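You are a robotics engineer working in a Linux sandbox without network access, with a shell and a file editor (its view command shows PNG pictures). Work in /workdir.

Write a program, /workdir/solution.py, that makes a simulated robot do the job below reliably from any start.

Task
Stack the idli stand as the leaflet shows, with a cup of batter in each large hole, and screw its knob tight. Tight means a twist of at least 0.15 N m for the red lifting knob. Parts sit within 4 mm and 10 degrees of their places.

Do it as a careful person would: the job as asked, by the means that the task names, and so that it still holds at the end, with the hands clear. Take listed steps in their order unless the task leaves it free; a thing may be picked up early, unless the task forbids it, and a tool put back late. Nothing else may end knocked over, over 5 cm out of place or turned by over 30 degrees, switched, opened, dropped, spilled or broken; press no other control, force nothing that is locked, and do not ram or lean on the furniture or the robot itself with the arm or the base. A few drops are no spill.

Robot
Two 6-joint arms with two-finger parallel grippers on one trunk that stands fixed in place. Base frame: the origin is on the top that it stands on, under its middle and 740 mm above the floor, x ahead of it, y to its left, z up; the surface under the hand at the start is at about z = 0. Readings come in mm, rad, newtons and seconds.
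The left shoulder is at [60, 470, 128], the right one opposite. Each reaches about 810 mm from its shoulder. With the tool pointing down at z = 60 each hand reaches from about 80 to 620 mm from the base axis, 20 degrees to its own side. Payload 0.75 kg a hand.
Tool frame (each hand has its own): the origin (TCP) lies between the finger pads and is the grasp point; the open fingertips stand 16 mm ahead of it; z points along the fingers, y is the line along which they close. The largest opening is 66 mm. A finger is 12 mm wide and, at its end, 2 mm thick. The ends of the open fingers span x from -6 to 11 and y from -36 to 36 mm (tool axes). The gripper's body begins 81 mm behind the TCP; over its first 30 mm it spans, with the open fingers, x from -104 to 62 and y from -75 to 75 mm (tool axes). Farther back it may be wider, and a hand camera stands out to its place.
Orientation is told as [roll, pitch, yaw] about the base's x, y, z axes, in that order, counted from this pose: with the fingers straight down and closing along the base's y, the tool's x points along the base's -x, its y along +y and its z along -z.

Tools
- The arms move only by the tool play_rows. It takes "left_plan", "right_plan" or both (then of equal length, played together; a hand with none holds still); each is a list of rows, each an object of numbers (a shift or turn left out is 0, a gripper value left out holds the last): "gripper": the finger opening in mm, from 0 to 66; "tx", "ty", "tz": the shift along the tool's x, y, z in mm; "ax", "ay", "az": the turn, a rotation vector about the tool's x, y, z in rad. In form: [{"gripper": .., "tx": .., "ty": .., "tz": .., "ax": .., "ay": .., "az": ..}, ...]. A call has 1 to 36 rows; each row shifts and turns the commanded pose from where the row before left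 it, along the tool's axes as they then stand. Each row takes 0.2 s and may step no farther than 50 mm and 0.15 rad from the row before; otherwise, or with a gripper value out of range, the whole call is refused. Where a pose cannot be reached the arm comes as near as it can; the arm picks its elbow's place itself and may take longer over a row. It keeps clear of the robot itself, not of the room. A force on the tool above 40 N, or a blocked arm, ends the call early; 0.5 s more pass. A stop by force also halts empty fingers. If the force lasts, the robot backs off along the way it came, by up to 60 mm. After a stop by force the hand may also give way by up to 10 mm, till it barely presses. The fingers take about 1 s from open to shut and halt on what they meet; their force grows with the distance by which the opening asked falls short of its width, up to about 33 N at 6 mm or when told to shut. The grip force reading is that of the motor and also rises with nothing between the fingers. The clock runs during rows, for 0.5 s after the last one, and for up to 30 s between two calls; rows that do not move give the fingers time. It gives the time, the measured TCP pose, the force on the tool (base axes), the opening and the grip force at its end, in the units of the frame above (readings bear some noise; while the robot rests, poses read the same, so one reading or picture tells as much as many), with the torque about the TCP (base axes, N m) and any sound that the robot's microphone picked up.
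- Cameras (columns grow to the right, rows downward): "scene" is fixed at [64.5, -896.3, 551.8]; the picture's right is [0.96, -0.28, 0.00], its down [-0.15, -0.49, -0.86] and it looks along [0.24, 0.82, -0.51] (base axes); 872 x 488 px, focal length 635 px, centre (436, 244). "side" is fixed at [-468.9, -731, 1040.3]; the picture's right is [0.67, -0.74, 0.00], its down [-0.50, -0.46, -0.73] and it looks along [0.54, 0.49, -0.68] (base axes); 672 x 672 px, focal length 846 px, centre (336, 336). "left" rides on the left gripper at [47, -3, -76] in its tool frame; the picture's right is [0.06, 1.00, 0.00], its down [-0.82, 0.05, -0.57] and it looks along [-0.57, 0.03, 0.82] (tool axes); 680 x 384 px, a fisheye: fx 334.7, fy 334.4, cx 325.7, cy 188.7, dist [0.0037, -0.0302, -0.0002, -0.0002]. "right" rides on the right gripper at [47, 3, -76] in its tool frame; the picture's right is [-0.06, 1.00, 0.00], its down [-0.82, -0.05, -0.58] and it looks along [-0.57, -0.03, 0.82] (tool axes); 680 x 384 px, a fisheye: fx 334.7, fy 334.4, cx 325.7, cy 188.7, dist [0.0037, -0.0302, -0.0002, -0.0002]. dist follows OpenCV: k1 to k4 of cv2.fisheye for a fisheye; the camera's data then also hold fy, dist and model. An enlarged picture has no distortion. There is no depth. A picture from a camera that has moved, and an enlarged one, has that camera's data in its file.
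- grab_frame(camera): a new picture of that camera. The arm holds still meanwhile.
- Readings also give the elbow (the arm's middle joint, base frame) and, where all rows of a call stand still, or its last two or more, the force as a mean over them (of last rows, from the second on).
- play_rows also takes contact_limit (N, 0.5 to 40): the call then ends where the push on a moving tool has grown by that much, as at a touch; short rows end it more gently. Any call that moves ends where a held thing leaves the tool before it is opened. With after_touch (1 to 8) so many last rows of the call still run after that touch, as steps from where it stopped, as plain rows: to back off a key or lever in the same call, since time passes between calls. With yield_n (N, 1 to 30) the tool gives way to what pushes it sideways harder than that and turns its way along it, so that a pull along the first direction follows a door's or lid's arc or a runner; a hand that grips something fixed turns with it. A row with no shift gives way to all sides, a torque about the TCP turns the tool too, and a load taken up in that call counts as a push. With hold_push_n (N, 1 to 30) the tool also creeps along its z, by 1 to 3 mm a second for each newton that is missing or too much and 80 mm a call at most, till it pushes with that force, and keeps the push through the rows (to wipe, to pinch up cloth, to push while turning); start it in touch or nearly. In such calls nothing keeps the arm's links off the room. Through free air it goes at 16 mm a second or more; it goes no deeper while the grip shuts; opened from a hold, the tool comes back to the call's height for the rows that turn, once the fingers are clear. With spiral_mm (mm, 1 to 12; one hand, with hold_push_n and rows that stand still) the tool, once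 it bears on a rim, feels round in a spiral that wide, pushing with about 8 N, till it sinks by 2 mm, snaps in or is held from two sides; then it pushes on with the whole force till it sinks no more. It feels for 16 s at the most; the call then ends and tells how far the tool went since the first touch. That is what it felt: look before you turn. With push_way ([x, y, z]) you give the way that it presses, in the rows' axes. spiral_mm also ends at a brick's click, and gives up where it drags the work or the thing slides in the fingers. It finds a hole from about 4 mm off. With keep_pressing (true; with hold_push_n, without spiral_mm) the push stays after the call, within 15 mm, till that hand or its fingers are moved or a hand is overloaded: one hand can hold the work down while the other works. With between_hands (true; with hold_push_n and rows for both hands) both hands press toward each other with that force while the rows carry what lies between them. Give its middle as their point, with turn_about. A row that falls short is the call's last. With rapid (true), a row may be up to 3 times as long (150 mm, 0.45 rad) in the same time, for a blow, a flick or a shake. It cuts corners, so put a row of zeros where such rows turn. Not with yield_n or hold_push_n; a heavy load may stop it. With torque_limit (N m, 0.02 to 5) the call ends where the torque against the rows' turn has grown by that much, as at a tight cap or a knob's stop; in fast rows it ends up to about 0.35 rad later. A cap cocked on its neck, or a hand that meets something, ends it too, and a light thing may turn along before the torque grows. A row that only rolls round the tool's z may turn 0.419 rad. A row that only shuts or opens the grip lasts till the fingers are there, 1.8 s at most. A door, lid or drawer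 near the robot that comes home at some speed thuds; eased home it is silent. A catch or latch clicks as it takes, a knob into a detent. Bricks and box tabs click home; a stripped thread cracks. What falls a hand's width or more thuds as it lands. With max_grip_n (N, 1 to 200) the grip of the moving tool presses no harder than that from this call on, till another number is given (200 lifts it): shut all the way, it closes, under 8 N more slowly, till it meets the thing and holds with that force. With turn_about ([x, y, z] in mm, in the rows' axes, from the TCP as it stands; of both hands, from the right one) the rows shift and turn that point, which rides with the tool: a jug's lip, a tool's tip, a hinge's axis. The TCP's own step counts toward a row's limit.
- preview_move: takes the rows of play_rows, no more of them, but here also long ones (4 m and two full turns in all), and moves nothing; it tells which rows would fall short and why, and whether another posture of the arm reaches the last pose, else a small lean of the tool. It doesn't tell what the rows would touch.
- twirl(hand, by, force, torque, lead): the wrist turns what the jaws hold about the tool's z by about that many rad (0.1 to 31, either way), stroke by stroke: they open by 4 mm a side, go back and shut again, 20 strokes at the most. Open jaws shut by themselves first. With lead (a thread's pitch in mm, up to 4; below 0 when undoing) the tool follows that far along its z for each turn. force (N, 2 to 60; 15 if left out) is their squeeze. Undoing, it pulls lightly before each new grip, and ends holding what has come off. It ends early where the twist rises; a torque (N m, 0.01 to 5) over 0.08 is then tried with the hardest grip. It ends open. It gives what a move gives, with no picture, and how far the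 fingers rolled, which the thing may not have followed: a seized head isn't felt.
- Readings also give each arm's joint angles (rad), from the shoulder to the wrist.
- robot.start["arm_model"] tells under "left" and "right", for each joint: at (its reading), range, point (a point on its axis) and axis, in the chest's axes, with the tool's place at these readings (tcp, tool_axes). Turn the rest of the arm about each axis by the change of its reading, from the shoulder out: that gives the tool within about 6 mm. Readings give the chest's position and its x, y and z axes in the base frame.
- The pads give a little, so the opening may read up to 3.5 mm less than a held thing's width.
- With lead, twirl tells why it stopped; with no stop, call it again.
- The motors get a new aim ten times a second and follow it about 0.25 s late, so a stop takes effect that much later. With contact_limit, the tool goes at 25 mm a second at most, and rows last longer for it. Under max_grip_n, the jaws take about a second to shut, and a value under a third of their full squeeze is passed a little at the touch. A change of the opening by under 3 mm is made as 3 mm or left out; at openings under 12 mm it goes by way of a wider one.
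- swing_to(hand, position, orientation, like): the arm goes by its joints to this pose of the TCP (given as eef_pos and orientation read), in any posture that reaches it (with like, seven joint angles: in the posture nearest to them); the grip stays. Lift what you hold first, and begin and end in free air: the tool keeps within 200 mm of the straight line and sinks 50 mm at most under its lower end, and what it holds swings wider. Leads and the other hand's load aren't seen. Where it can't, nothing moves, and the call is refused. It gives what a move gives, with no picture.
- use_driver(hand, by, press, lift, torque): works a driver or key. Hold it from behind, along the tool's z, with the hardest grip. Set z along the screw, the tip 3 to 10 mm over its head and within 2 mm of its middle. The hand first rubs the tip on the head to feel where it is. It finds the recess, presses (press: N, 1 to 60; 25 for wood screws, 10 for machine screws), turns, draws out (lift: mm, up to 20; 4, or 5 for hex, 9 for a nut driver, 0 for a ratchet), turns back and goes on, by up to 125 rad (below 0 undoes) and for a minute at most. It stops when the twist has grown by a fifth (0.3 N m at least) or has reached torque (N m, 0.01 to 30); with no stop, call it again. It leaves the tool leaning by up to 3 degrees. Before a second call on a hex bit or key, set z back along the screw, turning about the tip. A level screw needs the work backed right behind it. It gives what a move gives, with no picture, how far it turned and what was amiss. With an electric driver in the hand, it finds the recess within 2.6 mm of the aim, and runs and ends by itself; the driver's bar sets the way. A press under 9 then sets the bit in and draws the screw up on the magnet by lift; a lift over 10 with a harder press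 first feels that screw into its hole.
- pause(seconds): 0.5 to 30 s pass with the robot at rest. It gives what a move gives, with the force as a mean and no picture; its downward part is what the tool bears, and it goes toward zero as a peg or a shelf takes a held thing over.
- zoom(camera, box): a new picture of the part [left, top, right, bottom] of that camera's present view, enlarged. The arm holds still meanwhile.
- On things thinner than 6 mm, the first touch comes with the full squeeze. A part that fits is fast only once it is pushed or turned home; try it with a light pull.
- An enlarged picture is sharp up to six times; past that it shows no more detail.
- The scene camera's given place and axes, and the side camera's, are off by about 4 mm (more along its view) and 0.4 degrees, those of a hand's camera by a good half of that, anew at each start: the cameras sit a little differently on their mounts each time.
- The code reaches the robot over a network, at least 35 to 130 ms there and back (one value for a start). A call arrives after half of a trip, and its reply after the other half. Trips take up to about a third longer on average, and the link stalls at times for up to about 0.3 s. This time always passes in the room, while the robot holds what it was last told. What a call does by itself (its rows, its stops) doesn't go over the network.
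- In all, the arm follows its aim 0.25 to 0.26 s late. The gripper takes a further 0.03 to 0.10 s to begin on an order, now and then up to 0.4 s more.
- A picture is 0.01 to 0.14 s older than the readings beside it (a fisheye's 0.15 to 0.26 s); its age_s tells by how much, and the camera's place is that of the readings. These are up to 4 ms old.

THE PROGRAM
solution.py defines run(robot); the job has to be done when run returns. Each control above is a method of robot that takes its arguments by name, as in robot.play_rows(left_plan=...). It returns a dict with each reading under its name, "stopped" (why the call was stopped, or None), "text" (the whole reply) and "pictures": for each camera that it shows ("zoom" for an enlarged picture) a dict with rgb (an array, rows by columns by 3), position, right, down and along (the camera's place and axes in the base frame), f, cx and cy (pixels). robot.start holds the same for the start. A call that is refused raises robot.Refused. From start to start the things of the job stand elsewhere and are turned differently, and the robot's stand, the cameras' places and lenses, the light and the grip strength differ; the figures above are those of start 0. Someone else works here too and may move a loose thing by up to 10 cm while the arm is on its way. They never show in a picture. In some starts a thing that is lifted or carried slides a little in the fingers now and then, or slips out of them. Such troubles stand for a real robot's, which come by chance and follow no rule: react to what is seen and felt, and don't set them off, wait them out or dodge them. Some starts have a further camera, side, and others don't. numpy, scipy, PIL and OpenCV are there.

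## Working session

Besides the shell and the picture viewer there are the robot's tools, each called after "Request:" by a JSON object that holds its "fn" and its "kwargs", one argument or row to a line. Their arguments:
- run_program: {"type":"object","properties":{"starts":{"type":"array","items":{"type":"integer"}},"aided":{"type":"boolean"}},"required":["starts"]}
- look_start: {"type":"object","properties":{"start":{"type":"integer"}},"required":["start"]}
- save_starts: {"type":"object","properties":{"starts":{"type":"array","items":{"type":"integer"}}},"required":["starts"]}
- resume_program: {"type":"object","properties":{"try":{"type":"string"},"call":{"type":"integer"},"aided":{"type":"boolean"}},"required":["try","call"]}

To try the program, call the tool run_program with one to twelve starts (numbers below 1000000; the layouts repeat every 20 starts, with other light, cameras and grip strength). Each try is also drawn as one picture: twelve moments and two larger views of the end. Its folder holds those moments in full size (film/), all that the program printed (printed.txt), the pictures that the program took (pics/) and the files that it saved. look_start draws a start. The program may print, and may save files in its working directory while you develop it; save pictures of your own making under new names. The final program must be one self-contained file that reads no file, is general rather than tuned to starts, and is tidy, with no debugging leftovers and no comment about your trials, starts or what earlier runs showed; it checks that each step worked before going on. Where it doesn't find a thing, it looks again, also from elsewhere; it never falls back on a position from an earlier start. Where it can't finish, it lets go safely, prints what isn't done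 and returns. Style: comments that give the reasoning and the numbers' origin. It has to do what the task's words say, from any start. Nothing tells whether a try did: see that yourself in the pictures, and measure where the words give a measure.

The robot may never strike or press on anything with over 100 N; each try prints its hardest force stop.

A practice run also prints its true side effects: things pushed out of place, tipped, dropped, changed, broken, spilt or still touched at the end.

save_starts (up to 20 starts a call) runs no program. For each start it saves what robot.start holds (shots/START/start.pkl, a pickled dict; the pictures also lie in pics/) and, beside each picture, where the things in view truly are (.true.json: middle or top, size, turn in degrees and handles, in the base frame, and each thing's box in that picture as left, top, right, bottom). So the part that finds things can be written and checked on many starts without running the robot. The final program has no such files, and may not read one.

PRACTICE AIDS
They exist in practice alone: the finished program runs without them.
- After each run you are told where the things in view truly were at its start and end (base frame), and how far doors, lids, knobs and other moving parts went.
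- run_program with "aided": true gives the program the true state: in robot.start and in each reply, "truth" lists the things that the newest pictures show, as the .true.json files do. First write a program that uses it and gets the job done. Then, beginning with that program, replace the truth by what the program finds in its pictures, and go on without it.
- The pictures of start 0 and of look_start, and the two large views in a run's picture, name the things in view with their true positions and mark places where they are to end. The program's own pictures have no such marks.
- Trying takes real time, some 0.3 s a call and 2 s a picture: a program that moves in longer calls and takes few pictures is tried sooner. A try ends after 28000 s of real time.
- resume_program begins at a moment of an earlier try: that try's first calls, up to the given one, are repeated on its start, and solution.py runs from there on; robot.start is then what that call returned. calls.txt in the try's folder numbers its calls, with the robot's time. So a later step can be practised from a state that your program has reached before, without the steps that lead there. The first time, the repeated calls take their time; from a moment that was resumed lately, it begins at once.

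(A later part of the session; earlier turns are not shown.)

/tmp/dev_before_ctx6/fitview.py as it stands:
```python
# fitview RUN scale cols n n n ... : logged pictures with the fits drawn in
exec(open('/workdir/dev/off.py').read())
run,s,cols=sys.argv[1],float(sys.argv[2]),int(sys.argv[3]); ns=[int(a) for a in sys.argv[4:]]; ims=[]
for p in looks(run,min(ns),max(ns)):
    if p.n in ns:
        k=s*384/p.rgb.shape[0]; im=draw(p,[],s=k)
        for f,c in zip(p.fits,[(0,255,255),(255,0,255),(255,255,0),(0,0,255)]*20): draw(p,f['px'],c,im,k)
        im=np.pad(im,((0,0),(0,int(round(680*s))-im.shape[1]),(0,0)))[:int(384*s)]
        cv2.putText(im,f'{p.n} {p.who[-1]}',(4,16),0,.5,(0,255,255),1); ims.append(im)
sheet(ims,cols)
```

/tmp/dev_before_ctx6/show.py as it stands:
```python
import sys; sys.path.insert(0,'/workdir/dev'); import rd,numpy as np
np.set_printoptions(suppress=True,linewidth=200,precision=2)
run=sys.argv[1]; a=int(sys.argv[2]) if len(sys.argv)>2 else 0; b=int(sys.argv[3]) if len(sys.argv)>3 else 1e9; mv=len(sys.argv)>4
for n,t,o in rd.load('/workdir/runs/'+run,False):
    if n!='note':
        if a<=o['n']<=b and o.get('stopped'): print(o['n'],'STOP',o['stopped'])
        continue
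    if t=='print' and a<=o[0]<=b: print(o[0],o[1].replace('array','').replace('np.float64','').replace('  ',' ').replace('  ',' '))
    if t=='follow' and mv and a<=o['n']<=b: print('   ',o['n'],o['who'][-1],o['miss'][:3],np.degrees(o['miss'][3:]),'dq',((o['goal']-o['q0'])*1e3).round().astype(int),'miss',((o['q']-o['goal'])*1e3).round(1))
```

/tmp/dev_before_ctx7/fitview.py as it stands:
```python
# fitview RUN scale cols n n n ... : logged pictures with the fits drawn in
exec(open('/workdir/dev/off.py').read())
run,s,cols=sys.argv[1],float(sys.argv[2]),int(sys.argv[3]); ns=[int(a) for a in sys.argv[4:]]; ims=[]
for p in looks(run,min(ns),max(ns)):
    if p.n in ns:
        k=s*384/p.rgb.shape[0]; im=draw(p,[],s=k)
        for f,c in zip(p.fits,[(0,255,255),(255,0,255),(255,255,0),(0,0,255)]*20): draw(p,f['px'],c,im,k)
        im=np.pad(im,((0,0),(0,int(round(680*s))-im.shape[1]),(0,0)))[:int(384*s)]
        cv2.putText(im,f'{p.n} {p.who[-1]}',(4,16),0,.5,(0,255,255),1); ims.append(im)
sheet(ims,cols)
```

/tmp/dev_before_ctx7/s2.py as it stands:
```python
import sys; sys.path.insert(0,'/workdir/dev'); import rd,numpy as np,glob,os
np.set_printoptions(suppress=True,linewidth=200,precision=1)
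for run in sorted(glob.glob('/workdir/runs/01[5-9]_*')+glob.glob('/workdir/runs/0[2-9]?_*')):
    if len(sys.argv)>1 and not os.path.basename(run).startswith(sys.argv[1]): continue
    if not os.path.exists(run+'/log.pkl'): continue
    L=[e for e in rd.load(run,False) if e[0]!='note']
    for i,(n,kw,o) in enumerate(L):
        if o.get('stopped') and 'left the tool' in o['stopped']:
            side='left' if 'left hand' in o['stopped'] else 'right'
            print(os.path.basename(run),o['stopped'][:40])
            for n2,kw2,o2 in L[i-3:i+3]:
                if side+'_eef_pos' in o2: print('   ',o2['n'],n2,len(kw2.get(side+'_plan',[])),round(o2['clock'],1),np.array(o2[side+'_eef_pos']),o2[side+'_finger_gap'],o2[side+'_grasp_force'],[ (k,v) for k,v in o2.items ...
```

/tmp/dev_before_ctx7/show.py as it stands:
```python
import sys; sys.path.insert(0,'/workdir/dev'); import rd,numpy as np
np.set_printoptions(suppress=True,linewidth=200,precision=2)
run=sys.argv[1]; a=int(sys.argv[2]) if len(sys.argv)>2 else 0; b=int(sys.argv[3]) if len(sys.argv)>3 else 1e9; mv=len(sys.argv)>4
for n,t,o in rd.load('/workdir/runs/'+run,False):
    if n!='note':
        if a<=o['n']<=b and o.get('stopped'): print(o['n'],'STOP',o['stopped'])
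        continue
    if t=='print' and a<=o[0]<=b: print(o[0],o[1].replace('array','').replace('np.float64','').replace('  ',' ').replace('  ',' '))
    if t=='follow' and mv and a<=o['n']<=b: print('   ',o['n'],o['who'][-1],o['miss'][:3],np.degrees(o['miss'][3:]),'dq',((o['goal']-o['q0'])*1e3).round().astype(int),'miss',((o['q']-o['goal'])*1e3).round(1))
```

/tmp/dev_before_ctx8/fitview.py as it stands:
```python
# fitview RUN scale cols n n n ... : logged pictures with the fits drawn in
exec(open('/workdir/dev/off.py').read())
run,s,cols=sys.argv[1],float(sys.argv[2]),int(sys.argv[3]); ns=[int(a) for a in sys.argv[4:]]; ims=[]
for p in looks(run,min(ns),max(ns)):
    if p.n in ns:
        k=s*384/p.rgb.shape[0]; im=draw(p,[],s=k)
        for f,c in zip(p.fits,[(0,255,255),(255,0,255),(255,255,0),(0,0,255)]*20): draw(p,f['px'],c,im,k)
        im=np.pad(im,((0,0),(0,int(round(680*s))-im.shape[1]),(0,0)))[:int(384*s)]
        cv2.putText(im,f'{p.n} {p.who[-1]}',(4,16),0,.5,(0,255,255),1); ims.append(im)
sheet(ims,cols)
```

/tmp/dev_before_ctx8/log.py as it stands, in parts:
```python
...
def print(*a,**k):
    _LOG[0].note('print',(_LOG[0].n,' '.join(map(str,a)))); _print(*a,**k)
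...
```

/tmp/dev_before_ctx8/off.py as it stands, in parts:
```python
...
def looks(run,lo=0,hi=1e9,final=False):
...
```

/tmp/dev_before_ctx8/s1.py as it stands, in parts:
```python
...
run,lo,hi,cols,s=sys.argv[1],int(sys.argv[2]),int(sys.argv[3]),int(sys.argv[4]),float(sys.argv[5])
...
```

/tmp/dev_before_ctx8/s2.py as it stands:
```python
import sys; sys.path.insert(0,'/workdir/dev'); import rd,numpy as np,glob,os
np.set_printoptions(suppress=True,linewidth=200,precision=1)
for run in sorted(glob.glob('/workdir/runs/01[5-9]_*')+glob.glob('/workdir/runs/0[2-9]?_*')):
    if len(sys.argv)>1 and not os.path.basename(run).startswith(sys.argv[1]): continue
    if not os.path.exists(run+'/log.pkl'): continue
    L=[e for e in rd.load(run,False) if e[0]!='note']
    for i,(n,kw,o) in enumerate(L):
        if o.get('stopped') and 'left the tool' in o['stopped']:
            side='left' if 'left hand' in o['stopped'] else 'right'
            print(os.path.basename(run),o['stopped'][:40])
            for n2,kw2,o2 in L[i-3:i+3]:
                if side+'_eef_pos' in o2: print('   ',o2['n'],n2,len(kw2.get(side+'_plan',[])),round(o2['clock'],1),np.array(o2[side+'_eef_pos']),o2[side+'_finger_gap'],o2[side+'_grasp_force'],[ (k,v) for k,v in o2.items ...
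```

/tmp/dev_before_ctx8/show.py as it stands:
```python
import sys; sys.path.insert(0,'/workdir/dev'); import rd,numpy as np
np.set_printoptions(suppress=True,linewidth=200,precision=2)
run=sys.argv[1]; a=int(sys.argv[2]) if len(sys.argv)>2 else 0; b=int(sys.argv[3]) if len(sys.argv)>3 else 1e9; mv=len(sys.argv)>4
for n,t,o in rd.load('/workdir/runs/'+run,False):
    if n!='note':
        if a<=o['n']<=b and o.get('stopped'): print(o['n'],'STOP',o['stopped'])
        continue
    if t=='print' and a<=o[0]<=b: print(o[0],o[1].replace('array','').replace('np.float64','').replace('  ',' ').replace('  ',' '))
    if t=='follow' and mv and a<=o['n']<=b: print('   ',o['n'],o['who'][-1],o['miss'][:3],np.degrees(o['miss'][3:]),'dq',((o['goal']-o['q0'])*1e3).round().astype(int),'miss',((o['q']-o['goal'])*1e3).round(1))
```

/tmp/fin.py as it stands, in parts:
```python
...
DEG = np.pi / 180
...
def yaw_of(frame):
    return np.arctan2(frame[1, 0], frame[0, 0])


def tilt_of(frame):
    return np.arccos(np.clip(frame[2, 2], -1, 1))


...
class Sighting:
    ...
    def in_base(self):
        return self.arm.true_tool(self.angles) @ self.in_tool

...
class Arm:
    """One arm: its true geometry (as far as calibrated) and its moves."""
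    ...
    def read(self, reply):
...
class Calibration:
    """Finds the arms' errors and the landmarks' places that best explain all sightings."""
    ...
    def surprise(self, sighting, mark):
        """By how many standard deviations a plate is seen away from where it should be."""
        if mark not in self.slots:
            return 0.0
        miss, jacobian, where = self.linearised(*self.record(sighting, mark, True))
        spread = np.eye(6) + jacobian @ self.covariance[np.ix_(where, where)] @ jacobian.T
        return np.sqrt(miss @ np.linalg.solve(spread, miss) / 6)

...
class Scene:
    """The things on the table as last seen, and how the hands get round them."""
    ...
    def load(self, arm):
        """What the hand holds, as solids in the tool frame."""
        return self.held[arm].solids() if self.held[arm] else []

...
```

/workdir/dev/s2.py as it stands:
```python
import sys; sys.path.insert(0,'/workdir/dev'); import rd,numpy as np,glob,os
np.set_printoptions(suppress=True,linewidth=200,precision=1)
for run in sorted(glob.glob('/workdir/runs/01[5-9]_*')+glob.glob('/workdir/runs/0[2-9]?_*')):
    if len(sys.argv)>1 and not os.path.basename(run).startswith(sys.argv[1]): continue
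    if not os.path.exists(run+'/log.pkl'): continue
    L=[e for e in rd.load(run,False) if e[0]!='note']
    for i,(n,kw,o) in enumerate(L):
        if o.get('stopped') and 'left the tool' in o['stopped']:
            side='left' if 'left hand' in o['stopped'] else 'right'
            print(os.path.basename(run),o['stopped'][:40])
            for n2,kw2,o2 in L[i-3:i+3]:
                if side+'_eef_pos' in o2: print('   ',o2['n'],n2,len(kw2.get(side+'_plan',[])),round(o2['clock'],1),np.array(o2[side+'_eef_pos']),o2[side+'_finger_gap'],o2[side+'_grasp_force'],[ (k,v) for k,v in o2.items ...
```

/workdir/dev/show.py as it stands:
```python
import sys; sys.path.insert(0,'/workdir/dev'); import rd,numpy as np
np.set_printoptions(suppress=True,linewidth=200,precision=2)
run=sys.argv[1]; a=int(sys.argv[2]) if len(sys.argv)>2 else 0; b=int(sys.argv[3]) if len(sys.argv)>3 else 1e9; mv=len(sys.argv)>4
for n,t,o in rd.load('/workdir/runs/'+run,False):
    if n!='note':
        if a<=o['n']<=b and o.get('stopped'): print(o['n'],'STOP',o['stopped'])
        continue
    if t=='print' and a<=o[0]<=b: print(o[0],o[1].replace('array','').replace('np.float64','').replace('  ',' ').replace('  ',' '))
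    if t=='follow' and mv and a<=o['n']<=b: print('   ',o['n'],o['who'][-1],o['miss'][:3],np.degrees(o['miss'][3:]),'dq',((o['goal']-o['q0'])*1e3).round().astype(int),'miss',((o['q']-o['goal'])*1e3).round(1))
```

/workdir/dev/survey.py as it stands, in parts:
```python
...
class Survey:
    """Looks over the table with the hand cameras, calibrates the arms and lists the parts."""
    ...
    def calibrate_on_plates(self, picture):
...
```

```bash
cd /workdir && python3 - <<'E'
import sys; sys.path.insert(0,'dev'); import rd,numpy as np
np.set_printoptions(suppress=True,linewidth=200,precision=2)
L=rd.load('/workdir/runs/020_start53',False); k=0
first=[o['n'] for n,t,o in L if n!='note' and any('out of reach' in x for x in o)]
print(first)
for n,t,o in L:
    if n=='note' and t=='follow' and (first[0]-4<=o['n']<=first[2]): print(o['n'],o['who'],'q0',o['q0'],'goal',o['goal'],'q',o['q'],o['tool'][:3,3])
    if n=='note' and t=='print' and first[0]-6<=o[0]<=first[2]: print(o)
    if n!='note' and o['n'] in first[:3]: print({k:v for k,v in o.items() if 'reach' in k or 'elbow' in k or 'eef' in k})
E
python3 dev/s2.py 020 | cut -c1-120
```

```text
[456, 466, 523, 580, 637, 696, 753, 810, 867, 924, 983, 1040]
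(451, 'stand (np.float64(0.72), np.float64(0.37), array([0.7, 0.9, 0.7, 0.3, 0.9])) 5.1')
(451, '  sight spacer (np.float64(0.89), np.float64(0.52), True)')
(451, 'seated [ 0.7 -0.3 -1.5 -0.1  0.4 -0. ] 0.4')
(451, 'THREAD plate 156.0')
452 ['pick', 'hover', 'travel', 'line_to'] q0 [ 1.56  0.49  1.04 -0.52  1.78 -1.4 ] goal [ 0.4  -0.41  2.67 -0.7   0.74 -1.71] q [ 0.39 -0.4   2.66 -0.7   0.74 -1.72] [ 294.86 -465.28   64.83]
(453, '  sight plate (np.float64(0.92), np.float64(0.65), True)')
(453, '  sight plate (np.float64(0.95), np.float64(0.68), True)')
(453, 'plate seen [-0.9  0.4 -0.   0.1]')
454 ['fetch', 'pick', 'land', 'line_to'] q0 [ 0.39 -0.4   2.66 -0.7   0.74 -1.72] goal [ 0.4  -0.32  2.71 -0.8   0.65 -1.57] q [ 0.4  -0.33  2.7  -0.8   0.65 -1.57] [ 292.38 -464.74   41.36]
(455, '  sight plate (np.float64(0.93), np.float64(0.59), True)')
(455, '  sight plate (np.float64(0.93), np.float64(0.59), True)')
(455, 'plate seen [-0.3 -0.1  0.  -0.1]')
{'left_eef_pos': [244.3, 425.9, 238.4], 'left_elbow': [-44.0, 498.0, 414.1], 'right_eef_pos': [293.6, -466.0, 36.6], 'right_elbow': [28.2, -482.9, 432.0], 'right hand out of reach, approached as far as the arm can': "row 5 (row 5: the arm would meet the robot's body; short by 3.0 mm and 0.0 rad)"}
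456 ['fetch', 'pick', 'take', 'line_to'] q0 [ 0.4  -0.33  2.7  -0.8   0.65 -1.57] goal [ 0.4  -0.26  2.73 -0.9   0.59 -1.45] q [ 0.4  -0.31  2.71 -0.83  0.63 -1.55] [ 292.56 -464.36   36.66]
(456, 'Setback at the plate of tier 3: right hand out of reach, approached as far as the arm can')
(458, 'THREAD plate 156.0')
460 ['hover', 'travel', 'lift', 'line_to'] q0 [ 0.39 -0.31  2.71 -0.83  0.63 -1.55] goal [ 0.4  -0.4   2.67 -0.71  0.73 -1.7 ] q [ 0.39 -0.4   2.67 -0.7   0.73 -1.7 ] [ 291.03 -465.77   60.12]
461 ['pick', 'hover', 'travel', 'line_to'] q0 [ 0.39 -0.4   2.67 -0.7   0.73 -1.7 ] goal [ 0.4  -0.41  2.67 -0.7   0.75 -1.71] q [ 0.4  -0.41  2.67 -0.7   0.74 -1.71] [ 291.14 -463.96   63.41]
(462, '  sight plate (np.float64(0.96), np.float64(0.68), True)')
(462, '  sight plate (np.float64(0.95), np.float64(0.67), True)')
(462, 'plate seen [0.1 0.1 0.  0. ]')
463 ['fetch', 'pick', 'land', 'line_to'] q0 [ 0.4  -0.41  2.67 -0.7   0.74 -1.71] goal [ 0.4  -0.33  2.71 -0.8   0.65 -1.57] q [ 0.4  -0.33  2.71 -0.8   0.65 -1.57] [ 292.45 -463.95   41.26]
464 ['thread', 'fetch', 'pick', 'land'] q0 [ 0.4  -0.33  2.71 -0.8   0.65 -1.57] goal [ 0.4  -0.33  2.71 -0.8   0.65 -1.57] q [ 0.4  -0.33  2.71 -0.8   0.66 -1.57] [ 291.43 -464.63   41.11]
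(465, '  sight plate (np.float64(0.92), np.float64(0.59), True)')
(465, '  sight plate (np.float64(0.94), np.float64(0.6), True)')
(465, 'plate seen [-0.3 -0.1  0.   0. ]')
{'left_eef_pos': [244.3, 426.0, 238.4], 'left_elbow': [-44.0, 498.0, 414.1], 'right_eef_pos': [292.8, -466.1, 37.7], 'right_elbow': [27.9, -483.9, 432.1], 'right hand out of reach, approached as far as the arm can': "row 4 (row 4: the arm would meet the robot's body; short by 4.0 mm and 0.0 rad)"}
466 ['fetch', 'pick', 'take', 'line_to'] q0 [ 0.4  -0.33  2.71 -0.8   0.66 -1.57] goal [ 0.4  -0.26  2.73 -0.9   0.6  -1.45] q [ 0.4  -0.31  2.71 -0.82  0.64 -1.55] [ 291.75 -464.45   37.7 ]
(466, 'Setback at the plate of tier 3: right hand out of reach, approached as far as the arm can')
(468, 'THREAD plate 156.0')
470 ['look_at', 'travel', 'lift', 'line_to'] q0 [ 0.4  -0.31  2.71 -0.83  0.64 -1.54] goal [ 0.4  -0.4   2.67 -0.71  0.74 -1.69] q [ 0.4  -0.4   2.67 -0.71  0.74 -1.69] [ 290.97 -464.46   60.17]
471 ['scan', 'look_at', 'travel', 'line_to'] q0 [ 0.4  -0.4   2.67 -0.71  0.74 -1.69] goal [-0.   -0.28  1.92 -0.02  1.84 -0.08] q [ 0.   -0.28  1.92 -0.02  1.84 -0.08] [ 270.43 -473.17  224.4 ]
473 ['scan', 'look_at', 'travel', 'line_to'] q0 [ 0.   -0.28  1.92 -0.02  1.84 -0.08] goal [-0.    0.08  1.52 -0.02  1.87 -0.08] q [-0.    0.08  1.52 -0.02  1.88 -0.08] [ 380.57 -473.39  224.98]
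475 ['scan', 'look_at', 'travel', 'line_to'] q0 [-0.    0.08  1.52 -0.02  1.88 -0.08] goal [ 0.    0.5   0.9  -0.02  2.08 -0.08] q [-0.    0.5   0.9  -0.01  2.07 -0.07] [ 490.31 -473.41  224.35]
477 ['scan', 'look_at', 'travel', 'line_to'] q0 [-0.    0.5   0.9  -0.01  2.07 -0.07] goal [ 0.    0.41  1.04 -0.02  1.72 -0.08] q [ 0.    0.41  1.04 -0.02  1.71 -0.07] [ 531.29 -473.6   219.18]
479 ['scan', 'look_at', 'travel', 'line_to'] q0 [ 0.    0.41  1.04 -0.02  1.71 -0.07] goal [ 0.47  0.03  1.66 -0.02  1.21 -0.07] q [ 0.47  0.03  1.66 -0.02  1.21 -0.08] [ 431.9  -284.28  198.88]
481 ['scan', 'look_at', 'travel', 'line_to'] q0 [ 0.47  0.03  1.66 -0.02  1.21 -0.08] goal [ 0.47  0.51  0.89 -0.02  2.08 -0.07] q [ 0.48  0.51  0.88 -0.02  2.08 -0.07] [ 444.71 -276.42  225.8 ]
483 ['scan', 'look_at', 'travel', 'line_to'] q0 [ 0.48  0.51  0.88 -0.02  2.08 -0.07] goal [ 0.47  0.08  1.52 -0.02  1.87 -0.07] q [ 0.47  0.08  1.52 -0.02  1.87 -0.07] [ 346.93 -327.36  223.6 ]
485 ['scan', 'look_at', 'travel', 'line_to'] q0 [ 0.47  0.08  1.52 -0.02  1.87 -0.07] goal [ 0.47 -0.28  1.92 -0.02  1.84 -0.07] q [ 0.47 -0.28  1.92 -0.02  1.84 -0.08] [ 248.7  -377.13  224.5 ]
487 ['scan', 'look_at', 'travel', 'line_to'] q0 [ 0.47 -0.28  1.92 -0.02  1.84 -0.08] goal [ 0.95 -0.27  1.91 -0.02  1.84 -0.07] q [ 0.94 -0.27  1.92 -0.02  1.84 -0.07] [ 185.95 -302.48  223.77]
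489 ['scan', 'look_at', 'travel', 'line_to'] q0 [ 0.94 -0.27  1.92 -0.02  1.84 -0.07] goal [ 0.95  0.09  1.52 -0.02  1.88 -0.07] q [ 0.95  0.09  1.51 -0.02  1.88 -0.07] [ 250.68 -211.66  225.15]
491 ['scan', 'look_at', 'travel', 'line_to'] q0 [ 0.95  0.09  1.51 -0.02  1.88 -0.07] goal [ 0.95  0.51  0.89 -0.02  2.08 -0.07] q [ 0.95  0.52  0.88 -0.03  2.08 -0.08] [ 315.54 -122.69  224.78]
493 ['scan', 'look_at', 'travel', 'line_to'] q0 [ 0.95  0.52  0.88 -0.03  2.08 -0.08] goal [ 0.95  0.42  1.03 -0.02  1.72 -0.07] q [ 0.95  0.42  1.03 -0.02  1.72 -0.08] [338.79 -90.19 218.45]
495 ['scan', 'look_at', 'travel', 'line_to'] q0 [ 0.95  0.42  1.03 -0.02  1.72 -0.08] goal [ 0.26 -0.35  1.97 -0.2   1.79 -0.71] q [ 0.25 -0.35  1.98 -0.2   1.78 -0.71] [ 264.51 -456.29  224.07]
497 ['scan', 'look_at', 'travel', 'line_to'] q0 [ 0.25 -0.35  1.98 -0.2   1.78 -0.71] goal [ 0.18  0.01  1.61 -0.22  1.78 -0.78] q [ 0.18  0.01  1.62 -0.22  1.78 -0.78] [ 374.58 -456.08  224.21]
499 ['scan', 'look_at', 'travel', 'line_to'] q0 [ 0.18  0.01  1.62 -0.22  1.78 -0.78] goal [ 0.14  0.4   1.07 -0.24  1.92 -0.86] q [ 0.14  0.4   1.06 -0.24  1.93 -0.86] [ 485.67 -455.57  224.18]
501 ['scan', 'look_at', 'travel', 'line_to'] q0 [ 0.14  0.4   1.06 -0.24  1.93 -0.86] goal [-0.07  0.51  0.88 -0.02  1.78 -1.02] q [-0.08  0.51  0.87 -0.01  1.78 -1.02] [ 552.38 -510.49  219.91]
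503 ['scan', 'look_at', 'travel', 'line_to'] q0 [-0.08  0.51  0.87 -0.01  1.78 -1.02] goal [ 0.2   0.28  1.32  0.22  1.45 -1.24] q [ 0.2   0.28  1.33  0.22  1.45 -1.24] [ 501.39 -337.05  198.82]
505 ['scan', 'look_at', 'travel', 'line_to'] q0 [ 0.2   0.28  1.33  0.22  1.45 -1.24] goal [ 0.61  0.4   1.06 -0.24  1.93 -0.86] q [ 0.61  0.4   1.07 -0.24  1.92 -0.86] [ 432.92 -264.43  223.75]
507 ['scan', 'look_at', 'travel', 'line_to'] q0 [ 0.61  0.4   1.07 -0.24  1.92 -0.86] goal [ 0.65  0.01  1.61 -0.23  1.78 -0.78] q [ 0.65  0.01  1.61 -0.22  1.79 -0.78] [ 334.86 -314.68  224.48]
509 ['scan', 'look_at', 'travel', 'line_to'] q0 [ 0.65  0.01  1.61 -0.22  1.79 -0.78] goal [ 0.73 -0.34  1.97 -0.21  1.79 -0.7 ] q [ 0.73 -0.35  1.97 -0.2   1.79 -0.7 ] [ 235.73 -364.58  224.58]
511 ['scan', 'look_at', 'travel', 'line_to'] q0 [ 0.73 -0.35  1.97 -0.2   1.79 -0.7 ] goal [ 1.2  -0.34  1.97 -0.21  1.79 -0.7 ] q [ 1.21 -0.33  1.97 -0.21  1.79 -0.7 ] [ 169.26 -295.8   223.87]
513 ['scan', 'look_at', 'travel', 'line_to'] q0 [ 1.21 -0.33  1.97 -0.21  1.79 -0.7 ] goal [ 1.13  0.02  1.61 -0.23  1.78 -0.78] q [ 1.13  0.02  1.61 -0.23  1.79 -0.78] [ 234.32 -206.29  224.58]
515 ['scan', 'look_at', 'travel', 'line_to'] q0 [ 1.13  0.02  1.61 -0.23  1.79 -0.78] goal [ 1.08  0.41  1.06 -0.25  1.93 -0.86] q [ 1.08  0.41  1.06 -0.25  1.93 -0.86] [ 299.35 -117.85  225.37]
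517 ['scan', 'look_at', 'travel', 'line_to'] q0 [ 1.08  0.41  1.06 -0.25  1.93 -0.86] goal [ 0.87  0.52  0.86 -0.02  1.78 -1.02] q [ 0.87  0.52  0.86 -0.03  1.77 -1.02] [382.42 -96.37 219.73]
(518, 'search plate None []')
519 ['pick', 'hover', 'travel', 'line_to'] q0 [ 0.87  0.52  0.86 -0.03  1.77 -1.02] goal [ 0.4  -0.41  2.67 -0.7   0.75 -1.71] q [ 0.4  -0.41  2.67 -0.69  0.75 -1.71] [ 289.86 -464.95   63.2 ]
(520, '  sight plate (np.float64(0.93), np.float64(0.66), True)')
(520, '  sight plate (np.float64(0.94), np.float64(0.66), True)')
(520, 'plate seen [0.2 0.1 0.  0. ]')
521 ['fetch', 'pick', 'land', 'line_to'] q0 [ 0.4  -0.41  2.67 -0.69  0.75 -1.71] goal [ 0.4  -0.33  2.71 -0.8   0.65 -1.57] q [ 0.4  -0.32  2.71 -0.8   0.65 -1.57] [ 290.94 -464.83   40.42]
(522, '  sight plate (np.float64(0.91), np.float64(0.58), True)')
(522, '  sight plate (np.float64(0.92), np.float64(0.58), True)')
(522, 'plate seen [-0.2  0.1  0.  -0. ]')
{'left_eef_pos': [244.2, 426.2, 238.4], 'left_elbow': [-44.0, 498.0, 414.1], 'right_eef_pos': [292.3, -466.4, 40.0], 'right_elbow': [24.1, -485.1, 430.9], 'right hand out of reach, approached as far as the arm can': "row 4 (row 4: the arm would meet the robot's body; short by 3.0 mm and 0.0 rad)"}
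523 ['fetch', 'pick', 'take', 'line_to'] q0 [ 0.4  -0.32  2.71 -0.8   0.65 -1.57] goal [ 0.4  -0.26  2.73 -0.89  0.6  -1.46] q [ 0.4  -0.32  2.71 -0.8   0.65 -1.57] [ 291.34 -464.74   40.04]
(523, 'Setback at the plate of tier 3: right hand out of reach, approached as far as the arm can')
020_start44 stopped in row 8 (right hand): the held 
    212 play_rows 10 444.9 [ 418.7 -193.3   25.9] 65.9 0.1 []
    213 play_rows 2 446.5 [ 418.8 -193.4   25.1] 18.3 33.0 []
    214 play_rows 2 447.4 [ 418.8 -193.4   25.1] 18.3 32.5 []
    215 play_rows 12 449.9 [ 417.4 -192.7   61.2] 0.0 26.6 []
    216 play_rows 2 450.9 [ 417.3 -192.8   61.2] 0.0 26.1 []
    217 play_rows 2 451.8 [ 417.3 -192.8   61.2] 0.0 25.8 []
020_start53 stopped in row 15 (left hand): the held 
    261 play_rows 2 572.1 [465.9 233.5  39.8] 56.6 16.5 []
    262 play_rows 12 575.1 [465.5 233.1  81.5] 56.6 15.7 []
    263 play_rows 12 582.5 [406.9 199.  127. ] 56.6 16.7 []
    264 play_rows 25 586.7 [338.6 183.9 144.4] 3.6 0.0 [('heard', 'thud')]
    265 play_rows 2 587.7 [338.7 183.8 144.3] 0.0 14.3 []
    266 play_rows 2 588.7 [338.7 183.8 144.3] 0.0 13.8 []
020_start53 stopped in row 20 (left hand): the held 
    301 play_rows 2 666.2 [349.9 315.7  41.3] 56.3 16.8 []
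    302 play_rows 2 667.2 [349.9 315.7  41.3] 56.3 16.0 []
    303 play_rows 12 670.2 [347.9 316.7  82. ] 56.3 16.5 []
    304 play_rows 24 675.7 [228.9 322.1 103.2] 0.0 0.0 []
    305 play_rows 2 676.7 [228.9 322.1 103.2] 0.0 16.8 []
    306 play_rows 2 677.7 [229.  322.1 103.1] 0.0 17.3 []
020_start53 stopped in row 10 (left hand): the held 
    321 play_rows 2 703.3 [252.  349.3  40.1] 57.3 16.7 []
    322 play_rows 2 704.2 [252.  349.3  40.1] 57.3 16.4 []
    323 play_rows 12 707.2 [250.5 350.4  81.9] 57.3 16.8 []
    324 play_rows 23 710.5 [266.1 231.7  99. ] 8.5 0.0 []
    325 play_rows 2 711.5 [265.8 232.1  99. ] 0.0 16.9 []
    326 play_rows 2 712.4 [265.9 232.   99.1] 0.0 16.3 []
020_start53 stopped in row 11 (left hand): the held 
    356 play_rows 10 780.6 [263.8 269.4  40.6] 65.9 0.0 []
    357 play_rows 2 781.8 [263.2 270.   39.8] 56.6 16.6 []
    358 play_rows 2 782.8 [263.2 270.   39.8] 56.6 16.4 []
    359 play_rows 12 785.5 [262.2 270.   83. ] 30.7 0.1 []
    360 play_rows 2 786.5 [262.4 270.1  83.1] 0.0 8.4 []
    361 play_rows 2 787.5 [262.4 270.1  83.1] 0.0 8.4 []
020_start53 stopped in row 16 (left hand): the held 
    378 play_rows 2 822.0 [256.8 268.9  41.2] 57.1 15.9 []
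    379 play_rows 2 823.0 [256.8 269.   41.2] 57.1 16.7 []
    380 play_rows 12 826.0 [255.2 270.   83.4] 57.1 16.6 []
    381 play_rows 19 830.4 [162.5 239.5  99.5] 17.9 0.1 []
    382 play_rows 2 831.4 [162.9 239.2  99.9] 0.0 2.7 []
    383 play_rows 2 832.4 [162.9 239.2  99.8] 0.0 2.7 []
```

```bash
cd /workdir && cat dev/s1.py; python3 dev/s1.py 020_start56 0 50 5 0.5; cat > dev/u3.py <<'E'
exec(open('/workdir/dev/off.py').read())
exec(open('/workdir/dev/survey.py').read())
def dbg(*a): print(*a)
run=sys.argv[1]
P=list(looks(run,0,int(sys.argv[2]) if len(sys.argv)>2 else 50))
L=rd.load('/workdir/runs/'+run,True) if 0 else None
arms={}
for p in P: arms.setdefault(p.arm.name,copy.copy(p.arm))
for a in arms.values(): a.errors=a.errors*0; a.whole_picture.arm=a
for p in P: p.arm=arms[p.arm.name]
sc=Scene([arms['left'],arms['right']]); sv=Survey(sc)
_add=Calibration.add
def add(s,seen,mark,whole=True):
    if whole: print('   add',seen.arm.name,round(seen.match,2),round(seen.cover,2),seen.in_base[:3,3],round(yaw_of(seen.in_base)/DEG%90),'tilt',round(tilt_of(seen.in_base)/DEG,1),'-> mark',mark.point,round(s.surprise(seen,mark),1) if s.covariance is not None else '')
    _add(s,seen,mark,whole)
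Calibration.add=add
for p in [a.whole_picture for a in sc.arms]+P:
    print(getattr(p,'n',0),p.arm.name); sv.calibrate_on_plates(p)
print([m.state for m in sv.plate_marks]); print([np.abs(a.errors/Arm.ERROR_SIZES).max() for a in sc.arms])
E
python3 dev/u3.py 020_start56 | cut -c1-150
```

```text
exec(open('/workdir/dev/off.py').read())
run,lo,hi,cols,s=sys.argv[1],int(sys.argv[2]),int(sys.argv[3]),int(sys.argv[4]),float(sys.argv[5])
ims=[]
for p in looks(run,lo,hi):
    if p.fisheye is None: continue
    im=cv2.resize(p.rgb[:,:,::-1],None,fx=s,fy=s,interpolation=cv2.INTER_AREA if s<1 else cv2.INTER_CUBIC).copy(); cv2.putText(im,f'{p.n} {p.who[-1]}',(4,16),0,.5,(0,255,255),1); ims.append(im)
sheet(ims,cols)
0 left
   add left 0.88 0.46 [390.64 -43.68  24.85] 7 tilt 1.6 -> mark [390.64 -43.68  14.  ] 
0 right
   add right 0.91 0.79 [408.81 -44.22  17.26] 10 tilt 5.4 -> mark [384.88 -37.81  15.64] 0.7
6 left
8 left
10 left
12 left
14 left
16 left
18 left
20 left
22 left
   add left 0.92 0.71 [329.2  -44.76  16.82] 11 tilt 1.1 -> mark [386.56 -32.8   15.86] 4.3
24 left
   add left 0.91 0.82 [356.22 -64.06  14.2 ] 24 tilt 1.1 -> mark [356.22 -64.06  14.  ] 0.0
26 left
   add left 0.83 0.48 [336.25 -92.8   23.68] 25 tilt 5.9 -> mark [336.25 -92.8   14.  ] 0.0
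29 right
   add right 0.98 0.89 [ 277.92 -437.16    3.2 ] 18 tilt 4.4 -> mark [ 277.92 -437.16   14.  ] 0.0
31 right
   add right 1.0 0.57 [ 363.38 -246.31   10.99] 19 tilt 2.5 -> mark [ 363.38 -246.31   14.  ] 0.0
   add right 0.94 0.53 [ 294.89 -467.9     6.75] 18 tilt 2.9 -> mark [ 290.4  -442.41    5.55] 4.4
33 right
   add right 1.0 0.63 [ 386.49 -230.78   10.34] 9 tilt 1.0 -> mark [ 387.2  -228.93    7.24] 0.5
35 right
37 right
   add right 0.96 0.82 [ 391.03 -233.22    5.02] 10 tilt 1.7 -> mark [ 387.9  -229.45    7.75] 1.1
   add right 0.91 0.62 [269.37 -36.98  20.46] 16 tilt 0.7 -> mark [297.35 -58.3   28.29] 4.3
39 right
   add right 0.94 0.74 [ 394.09 -231.85    5.49] 10 tilt 1.3 -> mark [ 395.44 -230.45    5.4 ] 0.9
   add right 0.97 0.56 [ 292.71 -439.23    2.99] 10 tilt 0.6 -> mark [ 292.41 -439.14    5.9 ] 0.6
41 right
   add right 0.91 0.85 [ 394.43 -232.55    5.05] 9 tilt 1.0 -> mark [ 394.87 -231.94    5.66] 0.9
   add right 0.98 0.77 [ 291.11 -439.34    4.55] 9 tilt 2.1 -> mark [ 291.93 -439.27    5.71] 1.2
43 right
   add right 0.9 0.76 [265.63 -40.19  20.7 ] 17 tilt 0.6 -> mark [272.86 -53.47  35.18] 3.9
   add right 0.9 0.73 [ 292.36 -445.83    3.95] 9 tilt 0.6 -> mark [ 292.82 -445.96    7.29] 1.2
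45 right
   add right 0.92 0.67 [270.33 -46.67  19.34] 16 tilt 0.9 -> mark [271.65 -49.5   24.66] 1.7
47 right
   add right 0.91 0.76 [ 396.45 -240.24    2.72] 9 tilt 1.2 -> mark [ 397.19 -240.92    6.48] 1.7
   add right 0.93 0.67 [269.39 -48.54  19.08] 16 tilt 0.8 -> mark [269.76 -49.79  21.88] 1.0
49 right
   add right 0.94 0.62 [268.97 -49.65  19.72] 16 tilt 1.5 -> mark [269.73 -49.54  21.13] 1.1
[array([269.46, -49.61,  19.89,   0.29]), array([ 292.37, -448.01,    5.15,    0.16]), array([ 396.15, -241.21,    3.46,    0.16])]
[np.float64(6.7506814619191795), np.float64(5.767536277059633)]
```

View /workdir/pics/m.png

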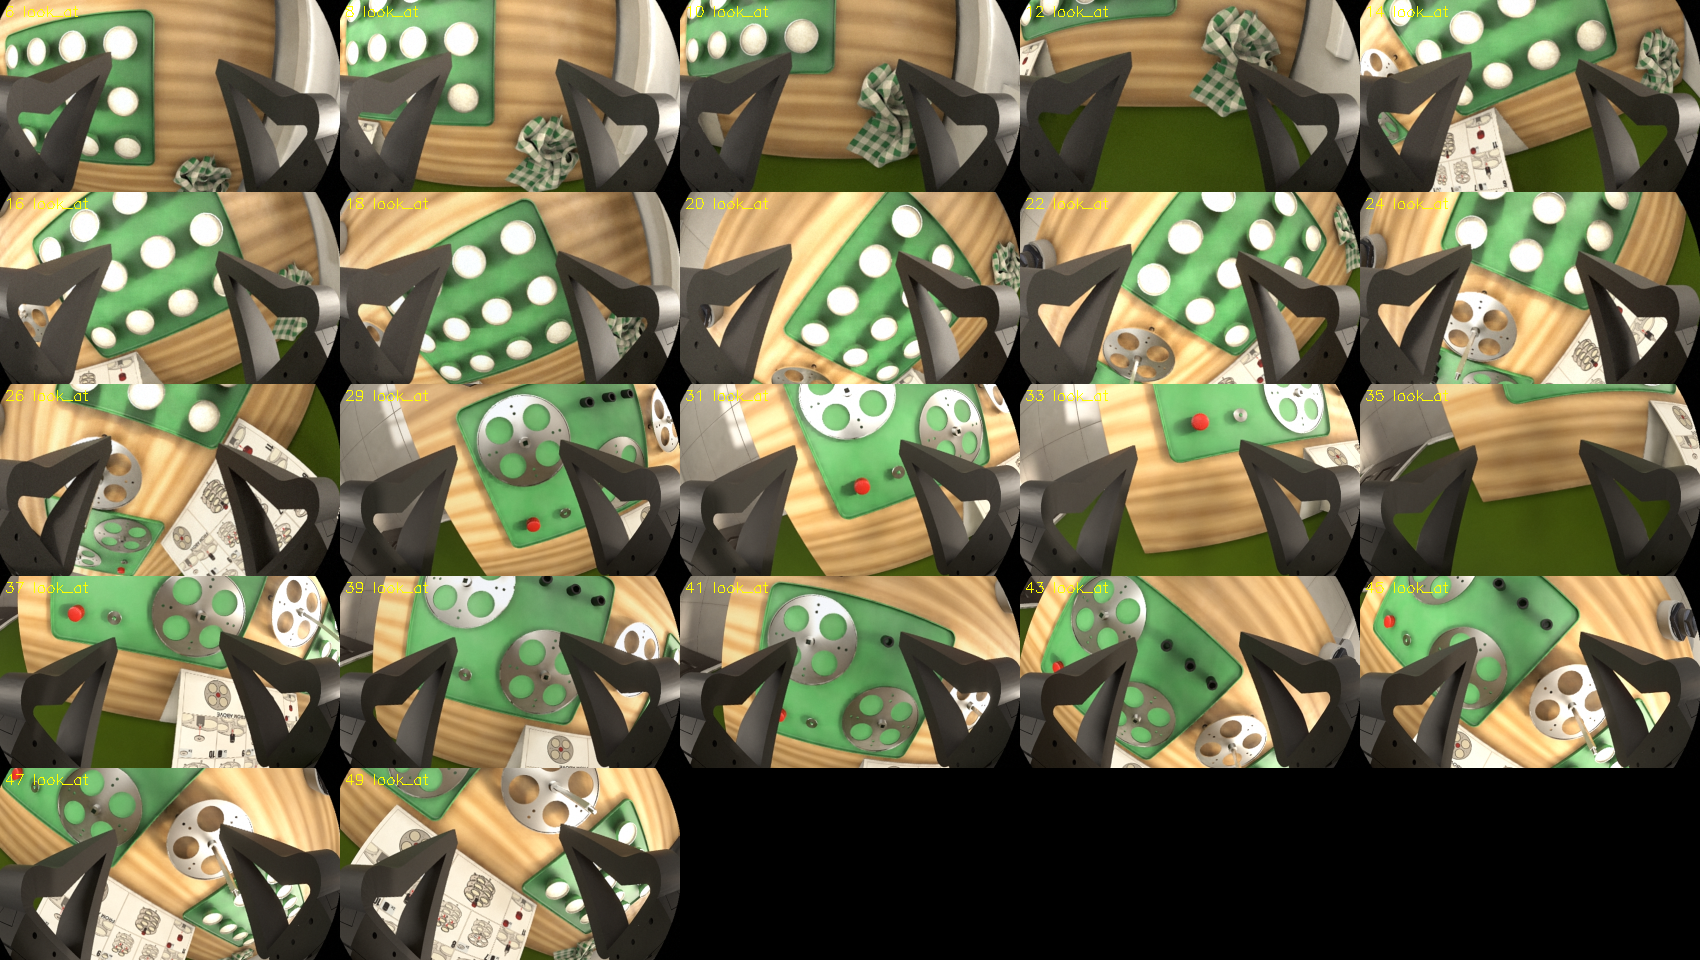

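```bash
cd /workdir && python3 dev/show.py 020_start57 | grep -E "search|Setback|cup seen False|groups" | cut -c1-210 | head -40; python3 dev/show.py 020_start57 | grep -B2 "cup seen False" | head -30
```

```text
50 groups cup [(4, 255, 273), (4, 258, 183), (4, 368, 185), (3, 362, 276), (3, 360, 368), (3, 468, 279), (2, 462, 462), (2, 362, 466), (2, 252, 364)]
50 groups spacer [(5, 259, -280), (4, 259, -169), (4, 259, -224)]
50 groups washer [(6, 469, -379), (2, 463, -454)]
50 groups knob [(5, 468, -454)]
363 cup seen False
370 search cup [463.82 461.638 34. ] [('cup', [467.4, 370.0, 34.0], 0)]
370 Setback at cup 1 of tier 3: the cup was no longer where it had been seen
374 cup seen False
380 search cup [467.358 369.952 34. ] [('cup', [467.4, 370.3, 30.0], 0)]
380 Setback at cup 1 of tier 3: the cup was no longer where it had been seen
384 cup seen False
390 search cup [467.402 370.289 30. ] [('cup', [467.0, 370.5, 34.0], 0)]
390 Setback at cup 1 of tier 3: the cup was no longer where it had been seen
396 search cup None [('cup', [465.1, 461.8, 34.0], 0)]
400 cup seen False
409 search cup [465.954 464.157 30. ] [('cup', [463.4, 461.7, 30.0], 0)]
409 Setback at cup 1 of tier 3: the cup was no longer where it had been seen
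421 search cup None [('cup', [473.5, 184.7, 34.0], 0)]
423 cup seen False
427 search cup [473.505 184.726 34. ] [('cup', [472.2, 185.4, 34.0], 0)]
427 Setback at cup 1 of tier 3: the cup was no longer where it had been seen
473 search cup None [('cup', [254.4, 455.8, 34.0], 0)]
540 search cup None []
545 cup seen False
586 search cup [466.508 370.218 34. ] [('fallen cup', [465.8, 371.0, 27.8], -104)]
586 Setback at cup 3 of tier 3: the cup was no longer where it had been seen
590 fallen cup seen False
644 search cup [465.812 371.001 27.789] [('cup', [467.3, 371.2, 34.0], 0)]
644 Setback at cup 3 of tier 3: the fallen cup was no longer where it had been seen
694 search cup None []
697 cup seen False
751 search cup [467.328 371.192 34. ] [('cup', [467.8, 371.1, 34.0], 0)]
751 Setback at cup 3 of tier 3: the cup was no longer where it had been seen
801 search cup None []
807 cup seen False
842 search cup [466.457 370.407 34. ] [('fallen cup', [465.4, 372.4, 31.8], 133)]
842 Setback at cup 3 of tier 3: the cup was no longer where it had been seen
846 fallen cup seen False
886 search cup [465.374 372.375 31.789] [('fallen cup', [464.8, 370.7, 31.8], -101)]
886 Setback at cup 3 of tier 3: the fallen cup was no longer where it had been seen
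363  sight cup ((0.46), (0.46), False)
363  sight cup ((0.52), (0.52), False)
363 cup seen False
--
374  sight cup ((0.54), (0.54), False)
374  sight cup ((0.61), (0.61), False)
374 cup seen False
--
384  sight cup ((0.52), (0.52), False)
384  sight cup ((0.56), (0.56), False)
384 cup seen False
--
400  sight cup ((0.44), (0.44), False)
400  sight cup ((0.55), (0.53), False)
400 cup seen False
--
423  sight cup ((0.58), (0.58), False)
423  sight cup ((0.65), (0.65), False)
423 cup seen False
--
545  sight cup ((0.54), (0.54), False)
545  sight cup ((0.51), (0.51), False)
545 cup seen False
--
590  sight fallen cup ((0.35), (0.35), True)
590  sight fallen cup ((0.37), (0.37), True)
590 fallen cup seen False
--
697  sight cup ((0.48), (0.48), False)
697  sight cup ((0.58), (0.58), False)
```

```bash
cd /workdir && python3 dev/fitview.py 020_start57 0.8 3 363 374 400 423 545 697 && cp pics/m.png pics/m1.png && python3 dev/s1.py 020_start57 6 24 5 0.48 && python3 -c "
import cv2,numpy as np
a=cv2.imread('pics/m1.png');b=cv2.imread('pics/m.png');w=min(a.shape[1],b.shape[1]);cv2.imwrite('pics/m.png',np.vstack([a[:,:w],b[:,:w]]))"
```

```text
(no output)
```

View /workdir/pics/m.png

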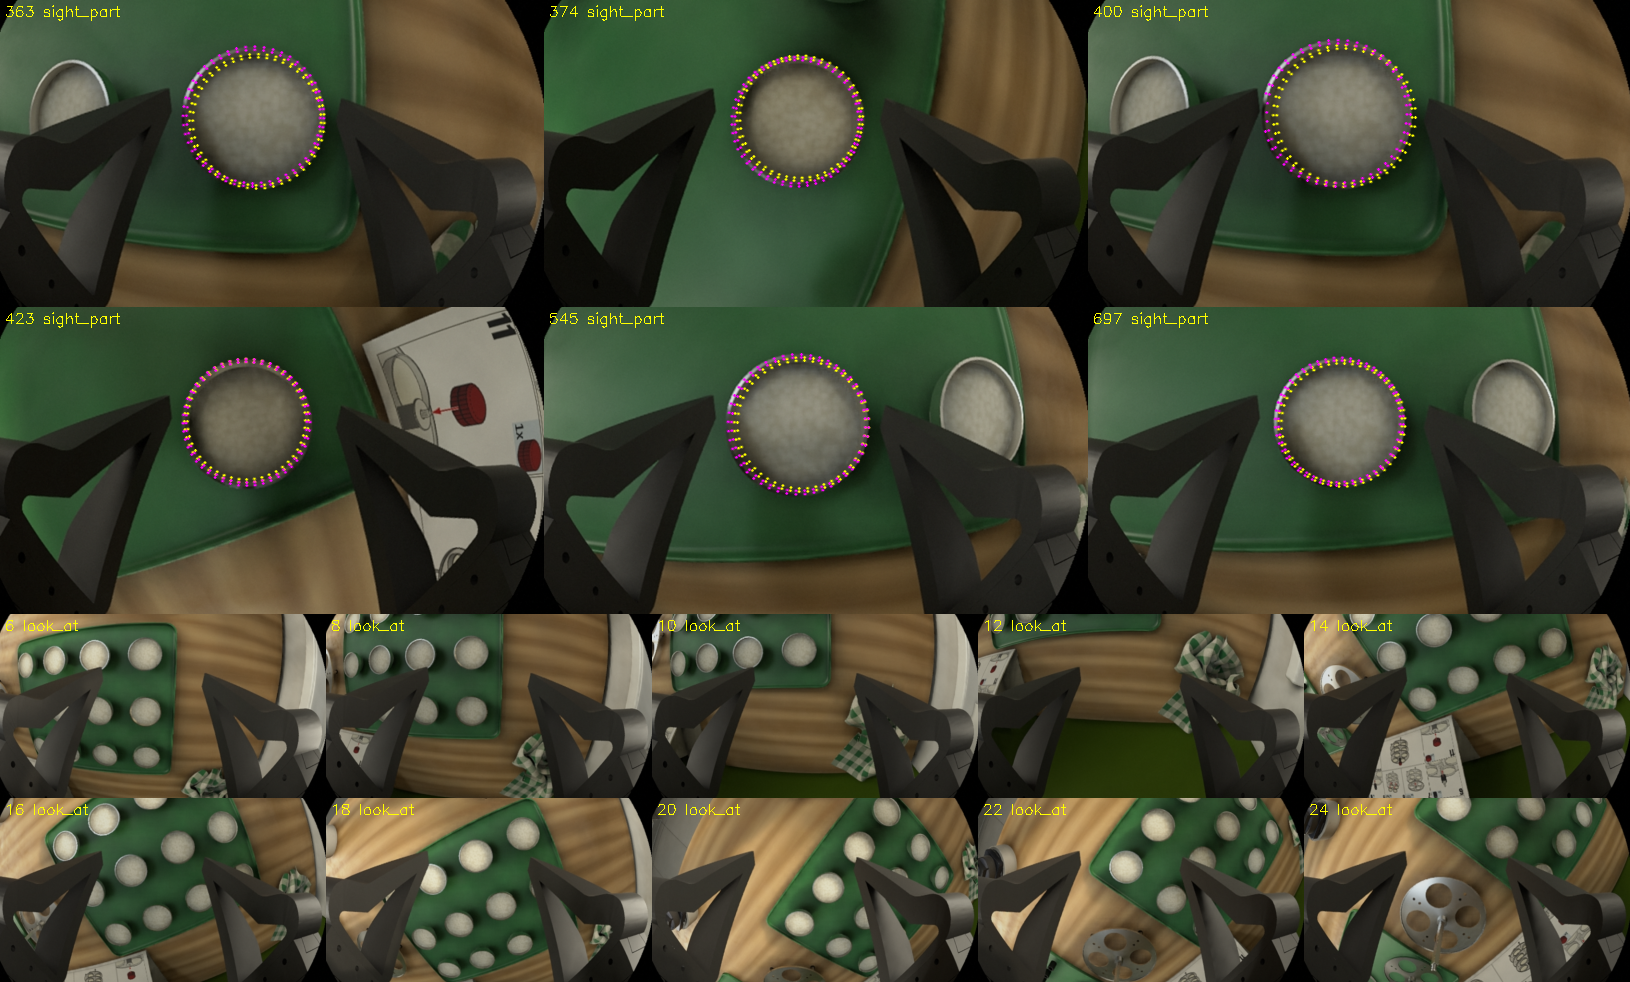

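Request:
{"fn": "save_starts", "kwargs": {
  "starts": [1000,1001,1002,1003,1004,1005,1006,1007,1008,1009,1010,1011,1012,1013,1014,1015,1016,1017,1018,1019]
}}

```text
shots/1000: start.pkl, pics/000_scene.true.json, pics/000_right.true.json, pics/000_left.true.json, pics/000_side.true.json
shots/1001: start.pkl, pics/000_scene.true.json, pics/000_right.true.json, pics/000_left.true.json, pics/000_side.true.json
shots/1002: start.pkl, pics/000_scene.true.json, pics/000_right.true.json, pics/000_left.true.json, pics/000_side.true.json
shots/1003: start.pkl, pics/000_scene.true.json, pics/000_right.true.json, pics/000_left.true.json, pics/000_side.true.json
shots/1004: start.pkl, pics/000_scene.true.json, pics/000_right.true.json, pics/000_left.true.json, pics/000_side.true.json
shots/1005: start.pkl, pics/000_scene.true.json, pics/000_right.true.json, pics/000_left.true.json, pics/000_side.true.json
shots/1006: start.pkl, pics/000_scene.true.json, pics/000_right.true.json, pics/000_left.true.json, pics/000_side.true.json
shots/1007: start.pkl, pics/000_scene.true.json, pics/000_right.true.json, pics/000_left.true.json, pics/000_side.true.json
shots/1008: start.pkl, pics/000_scene.true.json, pics/000_right.true.json, pics/000_left.true.json, pics/000_side.true.json
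shots/1009: start.pkl, pics/000_scene.true.json, pics/000_right.true.json, pics/000_left.true.json, pics/000_side.true.json
shots/1010: start.pkl, pics/000_scene.true.json, pics/000_right.true.json, pics/000_left.true.json, pics/000_side.true.json
shots/1011: start.pkl, pics/000_scene.true.json, pics/000_right.true.json, pics/000_left.true.json, pics/000_side.true.json
shots/1012: start.pkl, pics/000_scene.true.json, pics/000_right.true.json, pics/000_left.true.json, pics/000_side.true.json
shots/1013: start.pkl, pics/000_scene.true.json, pics/000_right.true.json, pics/000_left.true.json, pics/000_side.true.json
shots/1014: start.pkl, pics/000_scene.true.json, pics/000_right.true.json, pics/000_left.true.json, pics/000_side.true.json
shots/1015: start.pkl, pics/000_scene.true.json, pics/000_right.true.json, pics/000_left.true.json, pics/000_side.true.json
shots/1016: start.pkl, pics/000_scene.true.json, pics/000_right.true.json, pics/000_left.true.json, pics/000_side.true.json
shots/1017: start.pkl, pics/000_scene.true.json, pics/000_right.true.json, pics/000_left.true.json, pics/000_side.true.json
shots/1018: start.pkl, pics/000_scene.true.json, pics/000_right.true.json, pics/000_left.true.json, pics/000_side.true.json
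shots/1019: start.pkl, pics/000_scene.true.json, pics/000_right.true.json, pics/000_left.true.json, pics/000_side.true.json
```

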